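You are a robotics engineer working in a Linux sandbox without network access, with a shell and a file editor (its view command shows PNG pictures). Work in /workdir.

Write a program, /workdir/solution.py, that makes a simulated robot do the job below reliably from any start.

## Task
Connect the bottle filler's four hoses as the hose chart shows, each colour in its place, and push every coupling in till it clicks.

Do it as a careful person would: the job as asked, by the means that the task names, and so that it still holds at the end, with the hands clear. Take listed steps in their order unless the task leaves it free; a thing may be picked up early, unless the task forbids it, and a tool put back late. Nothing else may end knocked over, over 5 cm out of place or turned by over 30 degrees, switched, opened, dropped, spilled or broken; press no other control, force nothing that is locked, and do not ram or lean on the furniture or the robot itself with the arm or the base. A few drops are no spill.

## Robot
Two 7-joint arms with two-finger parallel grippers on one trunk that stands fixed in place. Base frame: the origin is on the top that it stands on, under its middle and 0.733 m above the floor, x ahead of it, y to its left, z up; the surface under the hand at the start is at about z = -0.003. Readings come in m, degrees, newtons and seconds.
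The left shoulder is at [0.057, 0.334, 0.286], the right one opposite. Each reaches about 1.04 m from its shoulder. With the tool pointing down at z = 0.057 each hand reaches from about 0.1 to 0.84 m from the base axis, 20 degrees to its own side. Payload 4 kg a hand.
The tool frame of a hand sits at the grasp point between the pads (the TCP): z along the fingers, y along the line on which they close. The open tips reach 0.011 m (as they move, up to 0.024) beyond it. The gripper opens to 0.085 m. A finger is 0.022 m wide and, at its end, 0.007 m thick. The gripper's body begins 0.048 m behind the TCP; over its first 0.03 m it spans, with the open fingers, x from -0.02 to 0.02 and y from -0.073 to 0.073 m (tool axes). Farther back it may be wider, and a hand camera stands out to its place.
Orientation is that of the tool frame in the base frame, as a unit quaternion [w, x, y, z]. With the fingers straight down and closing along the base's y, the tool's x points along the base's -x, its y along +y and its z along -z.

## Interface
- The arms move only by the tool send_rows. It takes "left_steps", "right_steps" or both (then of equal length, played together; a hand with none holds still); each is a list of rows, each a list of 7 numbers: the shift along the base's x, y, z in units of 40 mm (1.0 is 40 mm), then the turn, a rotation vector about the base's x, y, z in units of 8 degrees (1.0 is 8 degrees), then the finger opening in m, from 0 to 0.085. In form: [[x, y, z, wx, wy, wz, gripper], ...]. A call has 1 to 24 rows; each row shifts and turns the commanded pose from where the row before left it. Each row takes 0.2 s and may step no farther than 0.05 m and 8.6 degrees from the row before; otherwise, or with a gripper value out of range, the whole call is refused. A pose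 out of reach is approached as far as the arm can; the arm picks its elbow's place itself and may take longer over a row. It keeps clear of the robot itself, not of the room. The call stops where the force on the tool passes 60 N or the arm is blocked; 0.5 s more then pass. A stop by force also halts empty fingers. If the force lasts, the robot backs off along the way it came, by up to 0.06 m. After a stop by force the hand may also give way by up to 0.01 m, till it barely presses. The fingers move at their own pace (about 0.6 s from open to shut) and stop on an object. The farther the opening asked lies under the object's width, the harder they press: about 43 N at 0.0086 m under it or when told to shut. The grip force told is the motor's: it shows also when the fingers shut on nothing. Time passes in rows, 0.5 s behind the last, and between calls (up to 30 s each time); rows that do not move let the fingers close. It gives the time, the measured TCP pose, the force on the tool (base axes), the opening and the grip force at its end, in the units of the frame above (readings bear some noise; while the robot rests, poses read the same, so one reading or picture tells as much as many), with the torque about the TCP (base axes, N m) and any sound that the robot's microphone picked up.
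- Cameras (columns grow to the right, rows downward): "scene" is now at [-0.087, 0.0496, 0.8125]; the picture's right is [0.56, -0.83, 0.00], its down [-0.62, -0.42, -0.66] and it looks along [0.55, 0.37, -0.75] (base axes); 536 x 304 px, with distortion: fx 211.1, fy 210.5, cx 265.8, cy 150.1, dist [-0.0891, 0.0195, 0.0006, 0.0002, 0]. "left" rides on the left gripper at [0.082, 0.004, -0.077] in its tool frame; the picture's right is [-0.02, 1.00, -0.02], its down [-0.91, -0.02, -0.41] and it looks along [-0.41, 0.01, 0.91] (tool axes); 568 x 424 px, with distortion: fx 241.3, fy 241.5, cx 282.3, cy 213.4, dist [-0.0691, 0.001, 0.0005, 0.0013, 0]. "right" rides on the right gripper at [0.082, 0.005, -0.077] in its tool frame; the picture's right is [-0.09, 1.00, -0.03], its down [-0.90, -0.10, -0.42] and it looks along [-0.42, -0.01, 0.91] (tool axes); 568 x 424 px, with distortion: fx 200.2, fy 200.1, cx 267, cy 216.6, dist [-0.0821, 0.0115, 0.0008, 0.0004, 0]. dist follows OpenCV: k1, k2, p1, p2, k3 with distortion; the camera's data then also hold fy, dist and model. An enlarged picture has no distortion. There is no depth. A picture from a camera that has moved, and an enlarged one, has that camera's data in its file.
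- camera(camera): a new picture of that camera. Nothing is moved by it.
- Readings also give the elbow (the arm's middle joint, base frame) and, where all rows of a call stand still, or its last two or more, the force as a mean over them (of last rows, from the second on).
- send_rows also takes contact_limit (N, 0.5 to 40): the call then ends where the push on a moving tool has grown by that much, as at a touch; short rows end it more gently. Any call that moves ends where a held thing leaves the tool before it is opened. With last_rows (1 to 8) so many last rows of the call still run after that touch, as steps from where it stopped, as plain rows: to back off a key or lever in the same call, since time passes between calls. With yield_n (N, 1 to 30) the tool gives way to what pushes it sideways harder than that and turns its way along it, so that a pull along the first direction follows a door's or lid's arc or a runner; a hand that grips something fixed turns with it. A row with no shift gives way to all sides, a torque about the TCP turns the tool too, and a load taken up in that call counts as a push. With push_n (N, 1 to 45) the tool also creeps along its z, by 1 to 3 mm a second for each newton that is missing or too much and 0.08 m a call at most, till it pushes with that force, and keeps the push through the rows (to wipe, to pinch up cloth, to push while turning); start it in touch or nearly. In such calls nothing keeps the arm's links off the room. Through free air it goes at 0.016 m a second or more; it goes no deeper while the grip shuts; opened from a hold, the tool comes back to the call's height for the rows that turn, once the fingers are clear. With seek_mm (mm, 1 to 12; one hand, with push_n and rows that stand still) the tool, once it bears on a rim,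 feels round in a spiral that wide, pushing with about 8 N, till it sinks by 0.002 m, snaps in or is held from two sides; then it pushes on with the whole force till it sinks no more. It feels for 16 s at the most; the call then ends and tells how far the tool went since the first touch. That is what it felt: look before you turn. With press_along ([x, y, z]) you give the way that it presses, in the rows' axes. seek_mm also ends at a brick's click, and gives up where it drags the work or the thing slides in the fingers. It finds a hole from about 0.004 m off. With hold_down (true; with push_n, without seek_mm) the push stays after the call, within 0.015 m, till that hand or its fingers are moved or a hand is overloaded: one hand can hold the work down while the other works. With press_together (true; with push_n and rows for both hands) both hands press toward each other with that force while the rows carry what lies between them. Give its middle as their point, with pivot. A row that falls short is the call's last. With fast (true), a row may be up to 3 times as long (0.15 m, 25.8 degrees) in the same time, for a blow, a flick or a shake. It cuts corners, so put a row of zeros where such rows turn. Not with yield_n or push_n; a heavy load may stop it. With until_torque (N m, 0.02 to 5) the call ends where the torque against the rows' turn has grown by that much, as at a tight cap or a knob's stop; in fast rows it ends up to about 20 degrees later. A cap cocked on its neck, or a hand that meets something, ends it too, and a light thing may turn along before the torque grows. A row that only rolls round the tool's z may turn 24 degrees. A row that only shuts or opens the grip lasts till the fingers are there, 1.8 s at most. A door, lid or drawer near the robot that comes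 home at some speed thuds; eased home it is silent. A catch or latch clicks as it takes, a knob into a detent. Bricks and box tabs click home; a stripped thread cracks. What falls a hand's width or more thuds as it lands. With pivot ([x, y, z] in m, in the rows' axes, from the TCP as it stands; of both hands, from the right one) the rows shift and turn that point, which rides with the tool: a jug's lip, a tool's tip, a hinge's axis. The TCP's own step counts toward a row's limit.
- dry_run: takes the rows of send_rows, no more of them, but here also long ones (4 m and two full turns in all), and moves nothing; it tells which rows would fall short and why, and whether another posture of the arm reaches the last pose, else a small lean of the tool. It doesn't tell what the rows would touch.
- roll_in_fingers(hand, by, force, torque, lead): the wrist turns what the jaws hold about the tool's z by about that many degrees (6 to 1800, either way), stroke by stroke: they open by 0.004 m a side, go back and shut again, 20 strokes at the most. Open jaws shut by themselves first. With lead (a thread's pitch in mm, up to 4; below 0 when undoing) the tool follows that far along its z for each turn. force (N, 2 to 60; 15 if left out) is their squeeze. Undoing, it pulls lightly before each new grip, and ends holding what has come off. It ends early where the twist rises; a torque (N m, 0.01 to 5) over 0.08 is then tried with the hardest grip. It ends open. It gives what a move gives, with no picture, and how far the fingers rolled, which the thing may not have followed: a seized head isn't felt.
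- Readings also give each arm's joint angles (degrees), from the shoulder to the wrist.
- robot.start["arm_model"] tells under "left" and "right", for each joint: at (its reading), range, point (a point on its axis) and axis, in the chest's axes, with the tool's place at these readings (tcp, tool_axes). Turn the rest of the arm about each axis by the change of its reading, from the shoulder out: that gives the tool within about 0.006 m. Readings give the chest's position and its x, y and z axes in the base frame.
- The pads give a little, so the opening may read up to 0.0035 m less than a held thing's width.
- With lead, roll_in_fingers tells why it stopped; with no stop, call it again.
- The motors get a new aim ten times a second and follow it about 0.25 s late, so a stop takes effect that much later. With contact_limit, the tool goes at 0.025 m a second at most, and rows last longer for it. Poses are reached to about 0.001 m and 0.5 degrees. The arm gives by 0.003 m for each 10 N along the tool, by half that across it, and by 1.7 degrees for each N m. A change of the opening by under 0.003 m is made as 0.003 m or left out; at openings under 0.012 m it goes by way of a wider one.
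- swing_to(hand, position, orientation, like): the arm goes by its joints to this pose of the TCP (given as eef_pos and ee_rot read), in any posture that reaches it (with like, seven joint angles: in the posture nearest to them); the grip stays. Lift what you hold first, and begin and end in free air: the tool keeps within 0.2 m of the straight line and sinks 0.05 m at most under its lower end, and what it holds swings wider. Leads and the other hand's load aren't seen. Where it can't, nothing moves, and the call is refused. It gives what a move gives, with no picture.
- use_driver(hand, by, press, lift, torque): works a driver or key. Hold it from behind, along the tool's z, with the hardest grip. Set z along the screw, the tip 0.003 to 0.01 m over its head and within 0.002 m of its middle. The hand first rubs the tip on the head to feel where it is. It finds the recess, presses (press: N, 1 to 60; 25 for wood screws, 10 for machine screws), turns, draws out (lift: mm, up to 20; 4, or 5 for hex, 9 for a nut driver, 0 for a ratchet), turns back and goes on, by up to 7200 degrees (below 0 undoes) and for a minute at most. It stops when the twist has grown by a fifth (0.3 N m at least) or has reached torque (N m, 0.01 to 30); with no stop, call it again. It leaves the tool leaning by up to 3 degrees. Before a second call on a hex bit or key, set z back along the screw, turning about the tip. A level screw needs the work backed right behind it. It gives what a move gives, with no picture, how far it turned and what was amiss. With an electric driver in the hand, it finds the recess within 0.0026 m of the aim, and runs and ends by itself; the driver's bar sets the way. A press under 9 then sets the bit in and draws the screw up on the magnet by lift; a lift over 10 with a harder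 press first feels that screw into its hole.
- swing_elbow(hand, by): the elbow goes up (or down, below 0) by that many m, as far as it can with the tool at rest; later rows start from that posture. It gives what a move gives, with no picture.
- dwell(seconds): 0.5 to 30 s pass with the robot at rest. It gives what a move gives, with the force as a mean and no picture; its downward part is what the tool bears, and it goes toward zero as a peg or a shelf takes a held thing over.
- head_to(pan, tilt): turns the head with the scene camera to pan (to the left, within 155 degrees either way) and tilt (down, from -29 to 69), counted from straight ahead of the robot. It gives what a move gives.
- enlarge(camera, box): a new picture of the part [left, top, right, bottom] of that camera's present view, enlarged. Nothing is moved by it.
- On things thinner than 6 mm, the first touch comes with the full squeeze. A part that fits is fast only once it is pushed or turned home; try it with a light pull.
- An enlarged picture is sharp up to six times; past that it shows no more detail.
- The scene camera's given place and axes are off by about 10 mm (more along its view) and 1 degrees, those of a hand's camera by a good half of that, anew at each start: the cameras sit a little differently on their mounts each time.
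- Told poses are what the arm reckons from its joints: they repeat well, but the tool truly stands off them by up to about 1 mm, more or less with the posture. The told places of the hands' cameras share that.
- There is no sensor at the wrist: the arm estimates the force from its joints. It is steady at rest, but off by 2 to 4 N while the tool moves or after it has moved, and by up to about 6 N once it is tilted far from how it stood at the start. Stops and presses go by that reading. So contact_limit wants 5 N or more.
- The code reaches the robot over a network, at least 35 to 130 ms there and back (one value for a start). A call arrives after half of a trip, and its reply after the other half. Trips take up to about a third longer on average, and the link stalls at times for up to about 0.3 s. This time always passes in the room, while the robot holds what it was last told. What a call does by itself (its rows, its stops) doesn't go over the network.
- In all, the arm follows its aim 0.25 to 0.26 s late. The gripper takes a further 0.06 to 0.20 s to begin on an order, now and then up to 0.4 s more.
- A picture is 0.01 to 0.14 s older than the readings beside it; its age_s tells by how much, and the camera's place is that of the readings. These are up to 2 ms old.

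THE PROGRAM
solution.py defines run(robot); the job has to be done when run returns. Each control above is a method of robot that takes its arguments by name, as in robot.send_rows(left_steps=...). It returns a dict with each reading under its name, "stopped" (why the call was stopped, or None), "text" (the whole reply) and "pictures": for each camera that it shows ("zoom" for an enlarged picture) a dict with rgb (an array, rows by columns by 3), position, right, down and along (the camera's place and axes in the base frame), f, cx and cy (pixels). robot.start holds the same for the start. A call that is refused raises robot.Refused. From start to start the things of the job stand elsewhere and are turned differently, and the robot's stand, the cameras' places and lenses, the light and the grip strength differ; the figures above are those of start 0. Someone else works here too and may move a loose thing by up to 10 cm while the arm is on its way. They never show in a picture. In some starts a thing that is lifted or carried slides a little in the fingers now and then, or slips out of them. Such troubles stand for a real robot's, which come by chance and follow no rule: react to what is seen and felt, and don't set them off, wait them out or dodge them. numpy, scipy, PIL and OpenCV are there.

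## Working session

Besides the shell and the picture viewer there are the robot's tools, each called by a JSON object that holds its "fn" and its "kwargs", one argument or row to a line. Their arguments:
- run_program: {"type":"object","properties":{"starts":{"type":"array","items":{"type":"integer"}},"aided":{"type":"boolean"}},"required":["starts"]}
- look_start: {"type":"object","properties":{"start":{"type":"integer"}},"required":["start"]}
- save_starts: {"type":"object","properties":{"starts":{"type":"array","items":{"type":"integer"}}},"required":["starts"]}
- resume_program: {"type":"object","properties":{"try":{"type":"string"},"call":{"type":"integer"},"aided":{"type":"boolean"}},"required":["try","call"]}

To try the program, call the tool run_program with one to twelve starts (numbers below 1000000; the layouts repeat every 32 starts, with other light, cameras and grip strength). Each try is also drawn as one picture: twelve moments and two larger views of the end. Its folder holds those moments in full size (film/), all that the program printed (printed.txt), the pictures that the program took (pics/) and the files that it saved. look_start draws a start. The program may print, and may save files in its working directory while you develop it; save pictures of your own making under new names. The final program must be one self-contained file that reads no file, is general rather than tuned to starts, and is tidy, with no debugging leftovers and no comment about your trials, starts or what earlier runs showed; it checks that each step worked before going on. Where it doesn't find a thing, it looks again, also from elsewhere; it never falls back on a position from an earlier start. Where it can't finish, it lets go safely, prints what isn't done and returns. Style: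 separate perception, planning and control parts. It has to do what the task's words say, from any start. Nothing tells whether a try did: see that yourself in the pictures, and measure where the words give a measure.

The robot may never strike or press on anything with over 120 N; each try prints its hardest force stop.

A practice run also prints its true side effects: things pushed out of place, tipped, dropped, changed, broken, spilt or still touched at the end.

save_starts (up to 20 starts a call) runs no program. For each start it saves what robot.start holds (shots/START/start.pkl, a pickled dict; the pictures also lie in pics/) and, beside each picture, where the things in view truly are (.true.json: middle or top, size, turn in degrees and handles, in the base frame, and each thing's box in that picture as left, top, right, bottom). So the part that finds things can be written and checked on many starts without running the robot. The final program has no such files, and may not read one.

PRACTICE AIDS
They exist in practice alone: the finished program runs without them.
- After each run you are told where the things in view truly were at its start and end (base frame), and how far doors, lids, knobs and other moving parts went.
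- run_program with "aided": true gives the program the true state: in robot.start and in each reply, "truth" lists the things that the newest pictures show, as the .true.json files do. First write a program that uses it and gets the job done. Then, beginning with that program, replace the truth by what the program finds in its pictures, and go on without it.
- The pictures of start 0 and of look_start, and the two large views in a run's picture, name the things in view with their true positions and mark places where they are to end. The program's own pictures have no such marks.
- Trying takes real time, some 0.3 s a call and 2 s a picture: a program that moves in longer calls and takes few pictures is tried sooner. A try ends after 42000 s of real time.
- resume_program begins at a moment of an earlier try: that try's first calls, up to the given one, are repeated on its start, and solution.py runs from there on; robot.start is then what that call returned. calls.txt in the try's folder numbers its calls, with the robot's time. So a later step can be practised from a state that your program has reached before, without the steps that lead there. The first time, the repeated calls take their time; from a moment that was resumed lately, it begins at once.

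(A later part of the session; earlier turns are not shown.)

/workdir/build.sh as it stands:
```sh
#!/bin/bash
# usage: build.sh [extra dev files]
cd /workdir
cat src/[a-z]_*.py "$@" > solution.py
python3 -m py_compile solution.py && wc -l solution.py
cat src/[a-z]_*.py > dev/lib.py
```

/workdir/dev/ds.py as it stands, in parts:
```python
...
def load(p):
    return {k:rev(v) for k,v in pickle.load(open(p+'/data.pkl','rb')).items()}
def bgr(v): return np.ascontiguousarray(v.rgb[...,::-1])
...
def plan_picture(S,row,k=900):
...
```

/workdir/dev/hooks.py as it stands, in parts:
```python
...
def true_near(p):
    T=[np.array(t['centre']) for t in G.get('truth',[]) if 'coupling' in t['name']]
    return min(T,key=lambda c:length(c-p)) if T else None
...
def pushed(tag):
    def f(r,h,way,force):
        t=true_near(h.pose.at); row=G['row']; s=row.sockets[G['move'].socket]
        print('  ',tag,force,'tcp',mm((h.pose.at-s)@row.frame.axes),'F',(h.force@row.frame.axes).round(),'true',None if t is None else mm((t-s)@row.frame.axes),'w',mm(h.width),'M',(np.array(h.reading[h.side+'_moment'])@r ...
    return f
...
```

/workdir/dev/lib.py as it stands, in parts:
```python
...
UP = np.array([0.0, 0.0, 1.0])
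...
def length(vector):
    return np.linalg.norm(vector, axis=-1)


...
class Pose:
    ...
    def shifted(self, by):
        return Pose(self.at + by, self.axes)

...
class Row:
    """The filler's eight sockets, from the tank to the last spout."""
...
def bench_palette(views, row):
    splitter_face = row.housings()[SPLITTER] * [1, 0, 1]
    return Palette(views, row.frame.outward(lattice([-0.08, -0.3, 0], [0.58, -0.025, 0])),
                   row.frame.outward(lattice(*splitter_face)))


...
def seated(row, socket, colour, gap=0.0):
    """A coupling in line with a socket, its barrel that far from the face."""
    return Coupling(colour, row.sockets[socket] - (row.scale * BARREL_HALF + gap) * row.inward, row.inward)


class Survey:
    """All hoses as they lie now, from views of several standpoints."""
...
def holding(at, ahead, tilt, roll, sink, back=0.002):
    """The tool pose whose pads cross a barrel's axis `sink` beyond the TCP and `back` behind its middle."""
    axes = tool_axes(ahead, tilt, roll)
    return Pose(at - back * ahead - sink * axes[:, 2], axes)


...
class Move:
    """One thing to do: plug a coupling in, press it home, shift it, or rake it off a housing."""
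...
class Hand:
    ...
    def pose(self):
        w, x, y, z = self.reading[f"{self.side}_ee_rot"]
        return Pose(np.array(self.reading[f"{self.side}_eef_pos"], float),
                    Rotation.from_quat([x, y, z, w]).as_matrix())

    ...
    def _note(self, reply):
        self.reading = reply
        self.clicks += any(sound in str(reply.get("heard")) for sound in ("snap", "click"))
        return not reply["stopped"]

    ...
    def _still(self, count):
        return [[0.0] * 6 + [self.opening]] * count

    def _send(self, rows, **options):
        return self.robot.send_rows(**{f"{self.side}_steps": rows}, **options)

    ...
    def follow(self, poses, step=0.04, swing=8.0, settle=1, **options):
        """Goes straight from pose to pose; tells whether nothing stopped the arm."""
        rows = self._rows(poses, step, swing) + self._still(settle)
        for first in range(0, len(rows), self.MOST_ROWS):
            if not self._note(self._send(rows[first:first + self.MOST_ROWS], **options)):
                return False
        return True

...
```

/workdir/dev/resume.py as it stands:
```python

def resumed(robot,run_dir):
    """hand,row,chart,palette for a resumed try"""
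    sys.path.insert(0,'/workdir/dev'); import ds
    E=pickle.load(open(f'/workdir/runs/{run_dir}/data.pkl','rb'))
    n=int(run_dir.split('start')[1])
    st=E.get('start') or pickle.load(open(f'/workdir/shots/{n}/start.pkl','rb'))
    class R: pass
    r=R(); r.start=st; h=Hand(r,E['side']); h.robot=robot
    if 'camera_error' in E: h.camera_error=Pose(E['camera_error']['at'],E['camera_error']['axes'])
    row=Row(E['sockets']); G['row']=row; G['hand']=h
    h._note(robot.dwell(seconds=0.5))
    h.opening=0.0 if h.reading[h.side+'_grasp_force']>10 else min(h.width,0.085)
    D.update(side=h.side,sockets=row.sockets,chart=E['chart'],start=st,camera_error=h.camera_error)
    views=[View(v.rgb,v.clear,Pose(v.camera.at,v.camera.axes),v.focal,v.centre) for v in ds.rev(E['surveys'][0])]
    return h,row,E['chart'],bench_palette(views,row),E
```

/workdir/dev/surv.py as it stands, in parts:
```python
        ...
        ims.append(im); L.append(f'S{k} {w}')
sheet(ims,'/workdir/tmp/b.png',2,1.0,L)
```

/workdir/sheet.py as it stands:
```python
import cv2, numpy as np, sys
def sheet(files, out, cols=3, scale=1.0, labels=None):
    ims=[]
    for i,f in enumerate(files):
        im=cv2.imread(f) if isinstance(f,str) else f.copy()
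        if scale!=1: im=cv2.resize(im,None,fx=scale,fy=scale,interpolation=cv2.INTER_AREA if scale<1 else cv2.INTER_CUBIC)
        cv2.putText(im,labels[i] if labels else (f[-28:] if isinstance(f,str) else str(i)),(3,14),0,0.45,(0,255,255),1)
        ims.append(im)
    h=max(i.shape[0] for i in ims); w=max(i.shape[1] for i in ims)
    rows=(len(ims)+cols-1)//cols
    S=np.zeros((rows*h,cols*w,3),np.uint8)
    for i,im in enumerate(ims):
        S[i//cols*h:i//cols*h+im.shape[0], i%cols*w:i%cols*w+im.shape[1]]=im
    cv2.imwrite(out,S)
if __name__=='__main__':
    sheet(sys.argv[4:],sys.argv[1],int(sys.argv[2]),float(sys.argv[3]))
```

```bash
cd /workdir && cat > dev/clicks.py <<'E'
import re,glob,sys
for f in sorted(glob.glob(f'/workdir/runs/{sys.argv[1]}/log.txt')):
    out=[];cur=None;heard=False
    for l in open(f):
        m=re.match(r'  plan (plug|press) (\w)\w*\(.*?\)>(\d) \S+ \S+ t(\d+) r(\S+)',l)
        if m: cur=dict(n=m[1][:2]+m[2]+m[3],t=m[4],r=m[5].replace('.0',''),w='',F=0,c='',side=0); out.append(cur); continue
        if l.startswith('  plan'): cur=None
        if not cur: continue
        m=re.match(r'   shut (\S+) of (\S+)',l)
        if m: cur['w']+='C' if float(m[1])/float(m[2])>0.955 else 'f'
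        if 'heard' in l: cur['c']='*'; cur['pre']=cur['F']; cur['next']=True
        m=re.match(r'   push (\d+) tcp \[(.*?)\] F \[(.*?)\]',l)
        if m:
            F=[float(x) for x in m[3].split()]
            if not cur['c']: cur['F']=max(cur['F'],-F[1]); cur['side']=(int(F[0]),int(F[2]))
    print(f.split('/')[-2][4:],' '.join(f"{c['n']}[{c['w']} r{c['r']} {c['F']:.0f}{c['c']}]" for c in out if c['F']))
E
python3 dev/clicks.py '01[67]*'; grep -A16 'plan press red' runs/017_start2/log.txt | head -20 | cut -c1-150;  grep -A13 'plan press yellow(29' runs/017_start4/log.txt | head -14 | cut -c1-150; grep ^S runs/017_start2/log.txt | tail -9 | cut -c1-150;  grep ^S runs/017_start4/log.txt | tail -7| cut -c1-150
```

```text
start0 plr0[C r0/0 15*] plb2[C r0/0 16*] plr1[f r0/0 24] prr1[f r0/0 26*] plb3[f r0/0 24] prb3[f r0/0 33*] plg6[C r7/-12 23] prg6[f r0/0 23*] plg5[f r0/0 23] prg5[f r0/0 33*]
start171 plr0[C r0/0 15*] plr1[f r0/0 17*] ply7[C r0/-24 22] pry7[f r-24/0 24*] ply4[f r14/0 15*] plg6[C r7/-12 23] prg6[f r-6/0 14*] plg5[f r0/0 24] plb2[f r0/0 16*] plb3[f r0/0 24]
start0 plb2[C r0/0 16*] plr0[C r0/0 16*] plr1[ff r0/0 29*] plb3[ff r0/0 37] prb3[f r0/0 39*] plg6[Cf r7/-12 43] prg6[C r0/0 17*] plg5[ff r0/0 44] prg5[f r0/0 33*] ply7[ff r7/-30 38] pry7[C r-18/0 16*] ply4[CC r0/0 41] pry4[C r0/0 38*]
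start1 plb2[ff r-21/0 43] plb3[f r0/0 23*] plr0[C r0/0 17*] plr1[f r0/0 17*] ply7[CC r0/-30 38]
start2 plb2[C r0/0 16*] plb3[ff r0/0 24*] plr0[Cf r0/12 25*] plr1[Cf r0/0 29*] ply7[CC r0/-6 43] pry7[C r0/0 28*] plg6[CC r0/0 43] prg6[C r0/0 28*] plg5[Cf r-7/0 44] ply4[ff r0/0 44] pry4[f r0/0 34*] prr1[f r6/0 42] prr1[f r6/0 42] prr1[f r6/0 43] prr1[f r6/0 43] prr1[f r6/0 43] prr1[f r6/0 41] prr1[f r6/0 43]
start3 plb2[ff r0/0 44*] plr0[ff r0/0 25*] plb3[ff r0/0 41] prb3[f r0/0 38*] ply7[Cf r0/-24 33] pry7[f r-24/0 32] plr1[ff r0/0 33*] pry7[f r-24/0 33] pry7[f r-24/0 32] plg6[ff r0/-6 33*] plg5[ff r0/0 43] prg5[f r0/0 39*] ply4[CC r0/0 43] pry4[C r0/0 39*] pry7[f r-24/0 33] pry7[f r-24/0 33] pry7[f r-24/0 32] pry7[f r-24/0 27*]
start4 plb2[CC r0/0 44] prb2[C r0/0 19*] plr0[fC r0/0 42] plr1[ff r0/0 25*] plb3[ff r0/0 24*] ply7[ff r0/-18 38] pry7[f r-18/0 33*] plg6[CC r7/-6 43] prg6[f r0/0 17*] plg5[ff r0/0 44] prg5[f r0/0 18*] ply4[ff r0/0 44] pry4[f r0/0 44] pry4[f r0/0 44] pry4[f r0/0 44] pry4[f r0/0 44] pry4[f r0/0 44] pry4[f r0/0 44]
start5 plb2[C r7/0 16*] plb3[ff r0/0 29*] plr0[Cf r0/0 38*] plr1[ff r0/0 40] prr1[f r0/0 29*] ply7[ff r0/-18 38] pry7[f r-18/0 16*] plg6[ff r0/-6 44] prg6[f r0/0 38*] ply4[ff r0/0 43]
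start6 plr0[Cf r0/0 24*] plr1[ff r0/0 25*] plg6[ff r0/0 33*] plg5[ff r0/0 24*] ply4[ff r0/0 25*] plb2[ff r-7/0 24*]
start7 
  plan press red(11,-2,5)>1 c0.0 g0.1 t48 r6/0.0
   shut 14.3 of 15.8 [-0. -2.  0.]
   push 24 tcp [  1.5 -35.1   8.8] F [ -1. -21.   3.] true [  0.8 -11.2   0.1] w 14.3
   push 30 tcp [  1.6 -35.    8.9] F [ -1. -29.   3.] true [  0.8 -11.2   0.1] w 14.3
   push 35 tcp [  1.7 -34.6   9. ] F [ -1. -34.   3.] true [  0.7 -10.2   0.1] w 14.3
   push 40 tcp [  1.7 -34.2   8.7] F [ -0. -39.   3.] true [  0.7 -10.2   0.1] w 14.3
   push 45 tcp [  1.9 -33.4   8.4] F [  1. -42.   5.] true [  1.7 -10.1   0.1] w 14.3
  => FAIL [0, 1, 2, 3, 4, 5, 6, 7] [0, 2, 3, 4, 5, 6, 7]
S14 t930  | gaps 0:0.9 1:9.5? 2:- 3:0.6 4:-0.4 5:0.1 6:-1.4 7:-1.4
  plan press red(11,-2,5)>1 c0.0 g0.1 t48 r6/0.0
   shut 14.3 of 15.8 [ 0. -1. -1.]
   push 24 tcp [  1.9 -35.4   8.8] F [  0. -21.   3.] true [  1.7 -10.1   0.1] w 14.3
   push 30 tcp [  1.8 -35.3   8.9] F [ -0. -29.   2.] true [  1.7 -10.1   0.1] w 14.3
   push 35 tcp [  2.  -35.1   9. ] F [ -0. -34.   3.] true [  1.7 -10.1   0.1] w 14.3
   push 40 tcp [  2.5 -34.6   9.3] F [ -1. -39.   2.] true [  1.7 -10.1   0.1] w 14.3
   push 45 tcp [  2.6 -34.    9.5] F [  0. -42.   5.] true [  1.7 -10.1   0.1] w 14.3
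  => FAIL [0, 1, 2, 3, 4, 5, 6, 7] [0, 2, 3, 4, 5, 6, 7]
S15 t976  | gaps 0:1.2 1:-1.0? 2:- 3:0.6 4:-0.5 5:-1.3 6:-1.5 7:-1.3
  plan press red(11,-2,5)>1 c0.0 g0.1 t48 r6/0.0
   shut 14.3 of 15.8 [ 1. -4.  0.]
S12 t842  | gaps 0:0.9 1:-1.2 2:- 3:0.4 4:1.5? 5:0.0 6:-1.6 7:-1.6
S13 t885  | gaps 0:1.1 1:5.7 2:- 3:0.5 4:-0.5 5:0.1 6:-1.5 7:-1.6
S14 t930  | gaps 0:0.9 1:9.5? 2:- 3:0.6 4:-0.4 5:0.1 6:-1.4 7:-1.4
S15 t976  | gaps 0:1.2 1:-1.0? 2:- 3:0.6 4:-0.5 5:-1.3 6:-1.5 7:-1.3
S16 t1021  | gaps 0:1.4 1:-0.9? 2:- 3:0.6 4:-0.4 5:-0.0 6:-1.3 7:-1.4
S17 t1066  | gaps 0:1.0 1:-1.2? 2:- 3:0.4 4:-0.7 5:-1.2 6:-1.7 7:-1.7
S18 t1111  | gaps 0:1.5 1:-1.5? 2:- 3:1.4 4:-0.5 5:0.5 6:-1.0 7:-0.9
S19 t1157  | gaps 0:1.5 1:-1.1? 2:- 3:0.8 4:-0.7 5:-0.3 6:-1.6 7:-1.4
Stopped: too many moves have failed. Not done: red hose in pump IN.
S14 t954  | gaps 0:-0.1 1:-0.5 2:- 3:-0.1 4:3.2? 5:-0.0 6:-0.8 7:-0.1
S15 t998  | gaps 0:-0.5 1:-0.7 2:- 3:-0.1 4:3.1? 5:-0.1 6:-0.5 7:-0.1
S16 t1044  | gaps 0:-0.3 1:-0.4 2:- 3:0.0 4:3.0? 5:0.0 6:-0.6 7:-0.4
S17 t1089  | gaps 0:-0.2 1:-0.6 2:- 3:0.4 4:3.1? 5:0.1 6:-0.3 7:-0.1
S18 t1132  | gaps 0:-0.1 1:-0.2 2:- 3:0.1 4:3.0? 5:0.2 6:-0.3 7:-0.0
S19 t1176  | gaps 0:-0.3 1:-0.4 2:- 3:-0.4 4:2.6? 5:-0.1 6:-0.7 7:-0.3
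Stopped: too many moves have failed. Not done: yellow hose in splitter A.
```

```bash
cd /workdir && cat > tmp/x.py <<'E'

def run(robot):
    sys.stdout=open('log.txt','w',buffering=1)
    h,row,chart,pal,E=resumed(robot,'017_start0')
    sock=3; G['move']=Move('press',None,None,[],0,sock); W=row.inward
    show=lambda tag: pushed(tag)(0,h,0,0)
    def wiggle(force,axes_deg,y):
        rows=h._still(2)
        for ax,deg in axes_deg:
            r=[0,0,0,*(ax*deg/8).tolist(),0.0]; m=[-x for x in r]
            rows+=[r,r,m,m,m,m,r,r]
        o=dict(yield_n=y) if y else {}
        if axes_deg: o['pivot']=(row.sockets[sock]+0.004*W-h.pose.at).tolist()
        h._note(h._send(rows+h._still(3),push_n=force,press_along=W.tolist(),**o)); show(f'w{force}')
    def relax(): h._note(h._send(h._still(6),push_n=1,press_along=W.tolist())); show('relax')
    def goto(pose):
        for _ in range(3):
            h.follow([pose],step=0.005,swing=5,settle=2)
            if length(h.pose.at-pose.at)<0.0008: break
    def pull():
        for f in (15,25,35,45):
            h._note(h._send(h._still(2),push_n=f,press_along=(-W).tolist())); show(f'pull{f}')
            if (true_near(h.pose.at)-row.sockets[sock])@W<-0.014: break
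    show('start'); relax()
    A=lambda gap: holding(seated(row,sock,'',gap).at,W,25,0,0.0208)
    for name,ax,y in [('roll',[(W,3)],0),('none',[],0),('roll y',[(W,3)],3),('rock',[(UP,1.2),(row.along,1.2)],0),('none y',[],3),('none y8',[],8)]:
        print('CASE',name); goto(A(0.008)); show('at'); n=h.clicks
        try:
          for f in (14,17,20,23,26,29,32):
            wiggle(f,ax,y)
            if h.clicks>n: break
        except robot.Refused as e: print('REF',e)
        print('RESULT',name,f,h.clicks>n); relax()
        if h.clicks>n:
            for k in range(12):
                h.follow([h.pose.shifted(-0.003*W)],settle=1); show('pull')
                if (true_near(h.pose.at)-row.sockets[sock])@W<-0.014: break
E
./build.sh dev/hooks.py dev/resume.py tmp/x.py
```

```text
1806 solution.py
```

{"fn": "resume_program", "kwargs": {
  "try": "017_start0",
  "call": 227,
  "aided": true
}}

```text
start 0: the program ran to its end; ended at 451 s after 81 calls; force stops 0; side effects: bf blue hose b is still touched; picture: runs/019_start0/film.png
truly, at the start (base frame, m): red hose middle [0.508, -0.047, 0.002]; red hose coupling middle [0.329, -0.034, 0.006], turned 90.0 degrees; red hose coupling middle [0.688, -0.066, 0.006], turned -96.0 degrees; blue hose middle [0.538, 0.018, 0.002]; blue hose coupling middle [0.357, 0.035, 0.006], turned 82.0 degrees; blue hose coupling middle [0.718, 0.025, 0.006], turned -86.0 degrees; yellow hose middle [0.698, 0.161, 0.003]; yellow hose coupling middle [0.517, 0.151, 0.005], turned -89.0 degrees; green hose middle [0.412, 0.109, 0.002]; green hose coupling middle [0.232, 0.089, 0.006], turned -84.0 degrees; green hose coupling middle [0.593, 0.119, 0.006], turned 92.0 degrees; hose chart middle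 [0.514, 0.464, 0.261], turned 0.0 degrees
truly, at the end (base frame, m): red hose middle [0.329, 0.079, 0.045]; red hose coupling middle [0.271, 0.176, 0.052], turned -75.0 degrees; red hose coupling middle [0.375, 0.177, 0.052], turned 6.0 degrees; blue hose middle [0.478, 0.079, 0.038]; blue hose coupling middle [0.437, 0.177, 0.052], turned 63.0 degrees; blue hose coupling middle [0.512, 0.176, 0.051], turned -7.0 degrees; yellow hose middle [0.698, 0.161, 0.003]; yellow hose coupling middle [0.517, 0.151, 0.005], turned -89.0 degrees; green hose middle [0.412, 0.109, 0.002]; green hose coupling middle [0.232, 0.089, 0.006], turned -84.0 degrees; green hose coupling middle [0.593, 0.119, 0.006], turned 92.0 degrees; small empty bottle middle [0.659, 0.33, 0.051], turned 172.0 degrees; hose chart middle [0.514, 0.464, 0.261], turned 0.0 degrees; small empty bottle middle [0.803, 0.307, 0.051], turned -163.0 degrees; stove wick middle [0.915, 0.036, 0.032], turned 174.0 degrees; stove wick middle [0.91, -0.007, 0.032], turned 174.0 degrees
```

```bash
cd /workdir && cut -c1-130 runs/019_start0/log.txt | sed 's/  */ /g' | head -70; grep RESULT runs/019_start0/log.txt
```

```text
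 start 0 tcp [ 1.1 -26.9 21.3] F [ -4. -26. 2.] true [ 0. -16.3 1. ] w 15.7 M [ 0.1 -0.17 0.26] tilt 19.9 yaw -0.9
 relax 0 tcp [ 0.7 -27.2 20.9] F [ 4. -3. -5.] true [ 0. -16.3 1. ] w 15.7 M [ 0.14 -0.29 0. ] tilt 20.7 yaw -0.7
CASE roll
 at 0 tcp [ -0.3 -32. 18.5] F [ 5. 8. -8.] true [ -1. -19.3 -0. ] w 15.1 M [-0.26 -0.38 -0.23] tilt 24.7 yaw -0.1
 w14 0 tcp [ -0.2 -27.6 19.3] F [ -1. -13. -2.] true [ 0. -16.3 -0. ] w 15.1 M [-0.3 -0.17 0. ] tilt 23.7 yaw -0.2
 w17 0 tcp [ 0.1 -26.8 19.2] F [ -1. -18. -1.] true [ 0. -15.3 -0. ] w 15.7 M [-0.31 -0.03 0.12] tilt 23.4 yaw -0.4
 w20 0 tcp [ 0.2 -26.2 19.4] F [ -1. -21. 2.] true [ 0. -14.3 -0. ] w 15.7 M [-0.57 0.28 0.34] tilt 23.2 yaw -0.4
 heard snap 322.9
 w23 0 tcp [ 0.1 -22.4 19.4] F [ -2. -23. 1.] true [ 0.1 -10.3 -0. ] w 15.7 M [-0.17 0.21 0.21] tilt 23.3 yaw -0.3
RESULT roll 23 True
 relax 0 tcp [ -0.2 -22.7 18.9] F [ 5. -3. -6.] true [ 0.1 -10.3 -0. ] w 15.7 M [ 0.08 0.09 -0.02] tilt 24.3 yaw -0.1
 pull 0 tcp [ -0.2 -22.8 18.9] F [ 6. 3. -8.] true [ 0.1 -10.3 -0. ] w 15.7 M [ 0.13 0.02 -0.08] tilt 24.4 yaw -0.2
 pull 0 tcp [ -0.3 -22.7 18.6] F [ 8. 10. -9.] true [ 0.1 -10.3 -0. ] w 15.7 M [ 0.13 -0.01 -0.15] tilt 24.6 yaw -0.1
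 pull 0 tcp [ -0.5 -22.9 18.4] F [ 10. 17. -11.] true [ 0.1 -10.3 -0. ] w 15.7 M [ 0.2 -0.08 -0.23] tilt 24.8 yaw -0.1
 pull 0 tcp [ -0.6 -23. 18.3] F [ 11. 21. -12.] true [ -0.9 -10.3 -0. ] w 15.1 M [ 0.23 -0.1 -0.27] tilt 25.2 yaw -0.1
 pull 0 tcp [ -0.8 -23.2 18.4] F [ 14. 28. -14.] true [ -0.9 -10.3 -0. ] w 15.7 M [ 0.17 -0.15 -0.34] tilt 25.7 yaw -0.0
 pull 0 tcp [ -0.9 -25.3 19. ] F [ 12. 30. -13.] true [ -1. -13.3 -0. ] w 15.7 M [-0. -0.32 -0.4 ] tilt 25.7 yaw -0.0
 heard pop 331.2
 pull 0 tcp [ -3.4 -40.6 23.5] F [-1. -0. 2.] true [ -4.1 -28.2 4. ] w 15.7 M [ 0.09 -0.13 0.07] tilt 24.7 yaw -0.6
CASE none
 at 0 tcp [ -0.4 -32.7 19.8] F [ -7. -13. 6.] true [ -1. -20.3 -0. ] w 15.7 M [ 0.37 -0.14 0.21] tilt 24.8 yaw 0.1
 w14 0 tcp [ -0.4 -32.7 19.8] F [ -7. -14. 7.] true [ -1. -20.3 -0. ] w 15.7 M [ 0.37 -0.12 0.23] tilt 24.7 yaw 0.2
 w17 0 tcp [ -0.4 -29. 19.9] F [ -8. -14. 7.] true [ -1. -16.3 1. ] w 15.7 M [ 0.4 -0.17 0.32] tilt 24.6 yaw 0.1
 w20 0 tcp [ -0.4 -28.2 19.9] F [ -9. -19. 8.] true [ -1. -16.3 1. ] w 15.7 M [ 0.35 -0.22 0.28] tilt 24.3 yaw 0.1
 w23 0 tcp [ -0.3 -28.2 19.7] F [-10. -22. 9.] true [ 0. -16.3 -0. ] w 15.7 M [ 0.3 -0.09 0.35] tilt 24.6 yaw 0.2
 w26 0 tcp [ -0.1 -27.2 20.1] F [-10. -25. 10.] true [ 0. -15.3 1. ] w 15.7 M [0.18 0.05 0.47] tilt 24.4 yaw 0.1
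 w29 0 tcp [ 0. -27. 20.3] F [-11. -28. 11.] true [ 0. -15.3 1. ] w 15.7 M [0.07 0.07 0.51] tilt 24.0 yaw 0.0
 w32 0 tcp [ 0.1 -26.7 20.3] F [-10. -30. 12.] true [ 0. -15.3 1. ] w 15.7 M [ 0.21 -0.04 0.44] tilt 23.4 yaw 0.1
RESULT none 32 False
 relax 0 tcp [ -0.4 -27.4 18.8] F [-3. -6. 4.] true [ 0. -15.3 -0. ] w 15.7 M [ 0.27 -0.05 0.25] tilt 25.5 yaw 0.2
CASE roll y
 at 0 tcp [ 2.1 -42.3 17.3] F [0. 2. 1.] true [ 1.9 -30.3 -2. ] w 15.7 M [-0.12 -0.01 0.19] tilt 24.0 yaw 0.4
 w14 0 tcp [ 3.7 -36.7 16.2] F [ -2. -15. 2.] true [ 3.9 -25.3 -4. ] w 15.7 M [-0.02 -0.18 0. ] tilt 22.9 yaw 1.8
 w17 0 tcp [ 4. -36.7 15.9] F [ -1. -17. -0.] true [ 3.9 -25.3 -4. ] w 15.7 M [-0.08 -0.04 0.09] tilt 22.9 yaw 2.3
 w20 0 tcp [ 2.9 -36.9 15.1] F [ -2. -19. -1.] true [ 2.9 -25.3 -4. ] w 15.7 M [-0.35 -0.26 -0.06] tilt 23.7 yaw 3.8
 w23 0 tcp [ 3.4 -37.4 14.3] F [ -2. -22. -0.] true [ 3.9 -25.3 -5. ] w 15.7 M [-0.37 -0.15 0.13] tilt 25.0 yaw 3.2
 w26 0 tcp [ 4. -38.8 11.7] F [ 2. -27. -0.] true [ 3.9 -25.3 -7. ] w 15.7 M [-0.08 0.09 0.2 ] tilt 29.1 yaw 3.4
 w29 0 tcp [ 2.8 -38.3 12.8] F [ -0. -27. 4.] true [ 2.9 -25.3 -6. ] w 15.7 M [-0.36 -0.19 0.1 ] tilt 27.3 yaw 5.2
 STOP stopped in row 13 (right hand): the arm was blocked; the commanded pose is now the measured one [243 -37 68] [ 2.2 -30.
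 w32 0 tcp [ 2.6 -37.7 13.5] F [ 2. -30. 4.] true [ 2.9 -25.3 -5. ] w 15.7 M [-0.12 -0.04 0.17] tilt 26.4 yaw 5.3
RESULT roll y 32 False
 relax 0 tcp [ 3.4 -37.8 12.5] F [ 0. -2. 3.] true [ 3.9 -25.3 -6. ] w 15.7 M [ 0.03 -0.08 0.14] tilt 26.4 yaw 5.4
CASE rock
 at 0 tcp [ 2. -37.2 17.1] F [ -0. -24. -0.] true [ 1.9 -25.3 -2. ] w 15.7 M [-0.28 -0.15 -0.08] tilt 24.9 yaw 0.1
 w14 0 tcp [ -0.2 -28.6 19.6] F [ 1. -15. 0.] true [ 0. -16.3 -0. ] w 15.7 M [-0.16 -0.01 0.03] tilt 25.3 yaw -0.5
 w17 0 tcp [ -0.1 -27.7 19.6] F [ 1. -17. 1.] true [ 0. -15.3 -0. ] w 15.7 M [-0.13 0.22 0.22] tilt 25.5 yaw -0.5
 w20 0 tcp [ -0.3 -26.8 19.5] F [ -1. -20. 1.] true [ 0. -14.3 -0. ] w 15.7 M [-0.13 -0.11 0.06] tilt 25.1 yaw -0.2
 w23 0 tcp [ 0.1 -25.8 19.6] F [ -2. -23. 4.] true [ 0. -14.3 -0. ] w 15.7 M [-0.38 -0.17 0.11] tilt 25.0 yaw -0.2
 w26 0 tcp [ -0.2 -24.5 19.6] F [ -2. -26. 2.] true [ 0. -12.3 -0. ] w 15.7 M [-0.11 0.04 0.22] tilt 25.0 yaw -0.5
 heard snap 407.6
 w29 0 tcp [ -0.1 -22.7 19.4] F [ -2. -27. 5.] true [ 0. -11.3 -0. ] w 15.7 M [-0.31 -0.01 0.05] tilt 23.8 yaw -0.3
RESULT rock 29 True
 relax 0 tcp [ -0.5 -23.4 18.3] F [ 5. -7. -4.] true [ 0. -11.3 -1. ] w 15.7 M [-0.43 -0.02 -0.12] tilt 26.0 yaw -0.1
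 pull 0 tcp [ -0.4 -23.4 18.4] F [ 8. 5. -8.] true [ 0. -11.3 -1. ] w 15.7 M [-0.4 -0.08 -0.2 ] tilt 26.0 yaw -0.3
 pull 0 tcp [ -0.6 -23.6 18.2] F [10. 11. -9.] true [ -1. -11.3 -1. ] w 15.7 M [-0.39 -0.11 -0.2 ] tilt 26.4 yaw -0.1
 pull 0 tcp [ -0.6 -23.6 18.1] F [ 11. 16. -10.] true [ -1. -11.3 -1. ] w 15.7 M [-0.37 -0.15 -0.25] tilt 26.7 yaw -0.1
 pull 0 tcp [ -0.8 -23.8 18. ] F [ 13. 22. -12.] true [ -1. -11.3 -1. ] w 15.7 M [-0.25 -0.21 -0.36] tilt 26.9 yaw -0.1
 pull 0 tcp [ -0.9 -24. 18.3] F [ 15. 27. -14.] true [ -1. -11.3 -1. ] w 15.7 M [-0.07 -0.25 -0.43] tilt 27.3 yaw 0.1
 pull 0 tcp [ -1.3 -24.5 18.9] F [ 16. 31. -14.] true [ -1. -11.3 -0. ] w 15.7 M [ 0.04 -0.09 -0.33] tilt 27.7 yaw -0.1
 pull 0 tcp [ -1.3 -25. 19.2] F [ 17. 35. -15.] true [ -1. -12.3 -0. ] w 15.7 M [ 0.19 -0.12 -0.32] tilt 28.0 yaw -0.2
 pull 0 tcp [ -1. -25.7 19.4] F [ 20. 41. -16.] true [ -1. -12.3 -0. ] w 15.7 M [ 0.24 -0.22 -0.34] tilt 28.4 yaw -0.2
 pull 0 tcp [ -1.2 -27. 20.1] F [ 19. 43. -15.] true [ -1. -13.3 1. ] w 15.7 M [ 0.39 -0.34 -0.34] tilt 28.9 yaw -0.3
 pull 0 tcp [ -1.5 -32.7 21.9] F [ 15. 36. -11.] true [ -1. -14.3 1. ] w 15.7 M [ 0.39 -0.5 -0.32] tilt 28.9 yaw -0.5
CASE none y
 at 0 tcp [ -1. -33.2 21.3] F [ 6. 21. 4.] true [ -1. -14.3 -0. ] w 15.7 M [ 0.82 -0.09 -0.12] tilt 25.0 yaw -0.3
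 w14 0 tcp [ 0.5 -31.4 21.1] F [-2. -3. 7.] true [ 0. -14.3 -1. ] w 15.7 M [-0.15 -0.12 0.09] tilt 20.8 yaw -0.6
 w17 0 tcp [ 0.5 -31.1 21.4] F [ -3. -15. 5.] true [ 0. -14.3 -1. ] w 15.7 M [-0.29 -0.01 0.11] tilt 20.1 yaw -0.3
 w20 0 tcp [ 0.4 -30.9 21.6] F [ -2. -19. 4.] true [ 0. -14.3 -0. ] w 15.7 M [-0.36 0. 0.12] tilt 19.7 yaw -0.4
 w23 0 tcp [ 0.5 -30.9 21.6] F [ -3. -22. 4.] true [ 0. -14.3 -0. ] w 15.7 M [-0.47 -0.01 0.13] tilt 19.4 yaw -0.2
 w26 0 tcp [ 0.4 -30.7 21.8] F [ -3. -25. 4.] true [ 0. -14.3 -0. ] w 15.7 M [-0.54 -0.02 0.1 ] tilt 19.1 yaw -0.1
RESULT roll 23 True
RESULT none 32 False
RESULT roll y 32 False
RESULT rock 29 True
RESULT none y 32 False
RESULT none y8 32 False
```

```bash
cd /workdir
for s in 1 6 7; do echo == $s; grep -e '^S' -e '  plan' runs/017_start$s/log.txt | sed 's/| gaps.*//; s/ t0.0 r0.0\/0.0//g; s/p-\?0 / /g' | cut -c1-220 | awk -v s=$s '(s==1 && (NR<=4 || (NR>=19&&NR<=22))) || (s==6 && NR<=18) || (s==7&&NR<=10)'; done; cat > dev/multi.py <<'E'
from ds import *
# usage: multi.py run:step:view ...
ims=[];L=[]
for a in sys.argv[1:]:
    r,k,w=(a+':0').split(':')[:3]; k=int(k); r=r.replace('_','_start') if 'start' not in r else r
    D=load('/workdir/runs/'+r); row=Row(D['sockets'])
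    if w=='p': im=plan_picture(Survey(D['surveys'][k],bench_palette(D['surveys'][0],row),row),row,660)
    else:
        im=bgr(D['surveys'][k][int(w)])[::-1,::-1]; s=min(600/im.shape[1],400/im.shape[0]); im=cv2.resize(im,None,fx=s,fy=s,interpolation=cv2.INTER_AREA)
    ims.append(im); L.append(a)
sheet(ims,'/workdir/tmp/b.png',min(3,len(ims)),1.0,L)
E
python3 dev/multi.py 017_1:0 017_1:2 017_1:9 017_6:0 017_6:2 017_6:8 017_7:0 017_7:1 017_7:4
```

```text
== 1
S0 t80 r(28,-23,1)h-12 r(-6,-16,1)h168 b(9,-21,1)h-179p-3 b(45,-22,1)h-1p-1 y(56,-15,1)h2 y(21,-14,1)h176 g(3,-2,1)h-176p3 g(38,-6,1)h-18 
  plan shift yellow(21,-14,1)>-1 c1.5 g0.2 t17 r0/0 | rake green(38,-6,1)>-1 c1.9 g0.0 | shift green(38,-6,1)>-1 c3.0 g0.9 t8 r21/21 | plug red(-7,-16,1)>0 c4.8 g0.0 t25 r0/0
S1 t130 r(28,-23,1)h-12p1 r(-6,-16,1)h168 b(9,-21,1)h-179p-1 b(45,-22,1)h-1p-2 y(50,-15,1)h-0p-1 y(14,-14,1)h179p-1 g(38,-6,1)h-19 g(3,-1,1)h-179 
  plan rake green(38,-6,1)>-1 c2.0 g0.0 | shift green(38,-6,1)>-1 c2.4 g1.1 t8 r21/21 | plug blue(9,-21,1)>2 c3.0 g1.5 t17 r-14/0 | plug yellow(49,-15,1)>7 c3.6 g0.1 t32 r0/-30
S9 t577 y(27,-22,1)h-162 g(38,-12,1)h-26 g(5,-1,1)h-155p19 
  plan shift yellow(27,-22,1)>-1 c2.0 g0.4 t8 r0/0 | plug green(38,-12,1)>6 c6.0 g0.7 t25 r0/-18
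S10 t626 y(25,-19,1)h-171 g(38,-12,1)h-24p-4 
  plan shift yellow(25,-19,1)>-1 c1.8 g0.5 t8 r-7/-7 | plug green(38,-12,1)>6 c5.5 g0.3 t25 r0/-18
== 6
S0 t77 r(35,-19,1)h9 r(0,-24,1)h-177 b(-2,-17,1)h-157 b(32,-7,1)h8 y(56,-16,1)h-16 y(21,-6,1)h163 g(41,-8,1)h13 g(8,-20,1)h-156 
  plan plug red(-0,-24,1)>0 c1.5 g0.0 t25 r0/0 | plug blue(-2,-17,1)>2 c4.9 g0.0 t25 r0/0 | plug green(41,-8,1)>6 c5.4 g0.0 t25 r0/0 | plug yellow(56,-16,1)>7 c6.9 g0.1 t32 r0/-12
S1 t149 r(20,-28,1)h-39p-3 b(-2,-17,1)h-157 b(32,-7,1)h9 y(56,-16,1)h-16 y(21,-6,1)h163 g(41,-8,1)h15 
  plan plug red(20,-28,1)>1 c0.3 g0.0 t25 r0/0 | plug green(41,-8,1)>6 c5.4 g0.0 t25 r0/0 | plug yellow(56,-16,1)>7 c6.1 g0.1 t32 r0/-12 | plug blue(-2,-17,1)>2 c6.4 g0.0 t25 r0/0
S2 t230 b(-2,-17,1)h-157 b(32,-7,1)h8 y(56,-16,1)h-16 y(21,-6,1)h163 g(41,-8,1)h16 g(8,-20,1)h-157 
  plan plug green(41,-8,1)>6 c4.6 g0.0 t25 r0/0 | plug yellow(56,-16,1)>7 c6.1 g0.1 t32 r0/-12 | plug blue(-2,-17,1)>2 c7.9 g0.2 t17 r0/0 | plug yellow(21,-6,1)>4 c10.2 g0.5 t25 r-7/0
S3 t303 b(-2,-17,1)h-158 b(32,-7,1)h11 y(56,-16,1)h-16 y(21,-6,1)h163 g(23,-27,1)h-154 
  plan plug green(23,-27,1)>5 c0.0 g0.0 t25 r0/0 | plug blue(-2,-17,1)>2 c8.0 g0.3 t25 r-7/0 | plug yellow(56,-16,1)>7 c8.2 g1.8 t32 r0/-12 | plug yellow(21,-6,1)>4 c9.8 g0.5 t25 r-7/0
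S4 t375 b(-2,-17,1)h-157 b(33,-7,1)h8 y(56,-16,1)h-16 y(21,-6,1)h163 
  plan shift yellow(56,-16,1)>-1 c3.1 g0.2 t25 r7/7 | shift yellow(21,-6,1)>-1 c4.5 g0.7 t8 r-14/-14 | rake yellow(21,-6,1)>-1 c5.7 g0.0 | plug blue(-2,-17,1)>2 c7.1 g0.2 t17 r0/0
S5 t422 b(32,-7,1)h9 b(-2,-17,1)h-157 y(49,-24,1)h-39 y(20,-3,1)h151 
  plan plug yellow(49,-24,1)>7 c5.6 g0.0 t25 r0/-18 | plug blue(-2,-17,1)>2 c8.1 g0.2 t17 r0/0 | plug blue(33,-7,1)>3 c13.9 g0.4 t17 r7/0
S6 t480 b(34,-11,1)h8 b(-1,-16,1)h-171 y(23,-10,1)h162 
  plan plug yellow(23,-10,1)>4 c4.9 g0.0 t25 r0/0 | plug blue(-1,-16,1)>2 c8.6 g0.9 t17 r-7/0 | plug blue(34,-11,1)>3 c14.4 g2.4 t17 r-14/0
S7 t551 b(0,-16,1)h-168 b(34,-10,4)h94p-52 
  plan plug blue(0,-16,1)>2 c8.0 g0.8 t17 r-7/0
S8 t622 b(42,-9,1)h29p-15 
  plan plug blue(42,-9,1)>3 c5.1 g1.0 t32 r0/0
== 7
S0 t78 r(-5,-25,1)h175 r(30,-27,1)h-7 b(36,-21,1)h8 y(52,-3,1)h-15 y(17,-5,1)h-176p-1 g(-5,-14,1)h173p-1 g(30,-15,1)h3p-1 
  plan shift blue(36,-21,1)>-1 c2.0 g0.0 t25 r0/0 | shift yellow(17,-5,1)>-1 c2.4 g0.9 t8 r-21/-21 | rake yellow(52,-3,1)>-1 c2.5 g0.0 | rake yellow(17,-5,1)>-1 c3.2 g0.0
S1 t126 r(9,-21,1)h-178p-8 r(42,-28,1)h-27 b(49,-14,1)h12 y(17,-5,1)h-175p-3 y(52,-3,1)h-14p-2 g(-5,-14,1)h173p-1 g(30,-15,1)h3 
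  plan rake yellow(52,-3,1)>-1 c1.5 g0.0 | shift blue(49,-14,1)>-1 c2.2 g0.0 t25 r0/0 | shift yellow(17,-5,1)>-1 c2.4 g0.9 t8 r-21/-21 | rake yellow(17,-5,1)>-1 c3.2 g0.0
S2 t167 r(42,-28,1)h-27 r(9,-21,1)h-179p-6 b(49,-14,1)h14 y(18,-5,1)h165 y(52,-12,1)h-20 g(-5,-14,1)h173 g(30,-15,1)h3 
  plan shift yellow(18,-5,1)>-1 c1.8 g0.4 t25 r-7/-7 | shift blue(49,-14,1)>-1 c2.2 g0.0 t25 r0/0 | rake yellow(18,-5,1)>-1 c3.4 g0.0 | plug red(9,-21,1)>0 c3.5 g0.0 t25 r0/0
S3 t214 r(9,-21,1)h-179p-8 r(42,-28,1)h-26 b(49,-14,1)h13p-1 y(4,-8,1)h176 y(39,-11,1)h-20 g(-5,-14,1)h173 g(30,-15,1)h3p-1 
  plan shift blue(49,-14,1)>-1 c2.6 g0.0 t25 r0/0 | plug red(9,-21,1)>0 c3.7 g0.0 t25 r0/0 | plug yellow(39,-11,1)>7 c4.9 g0.0 t25 r0/-30 | plug yellow(4,-8,1)>4 c5.7 g0.0 t25 r0/0
S4 t261 r(9,-20,1)h177p-9 r(42,-27,1)h-25 b(49,-19,1)h4p-2 y(4,-8,1)h176 y(39,-11,1)h-20 g(-5,-14,1)h173p-1 g(30,-15,1)h3 
  plan shift blue(49,-19,1)>-1 c2.2 g0.0 t25 r0/0 | plug red(9,-20,1)>0 c3.4 g0.0 t25 r0/0 | plug yellow(39,-11,1)>7 c4.3 g0.0 t25 r0/-30 | plug yellow(4,-8,1)>4 c6.6 g0.0 t25 r0/0
```

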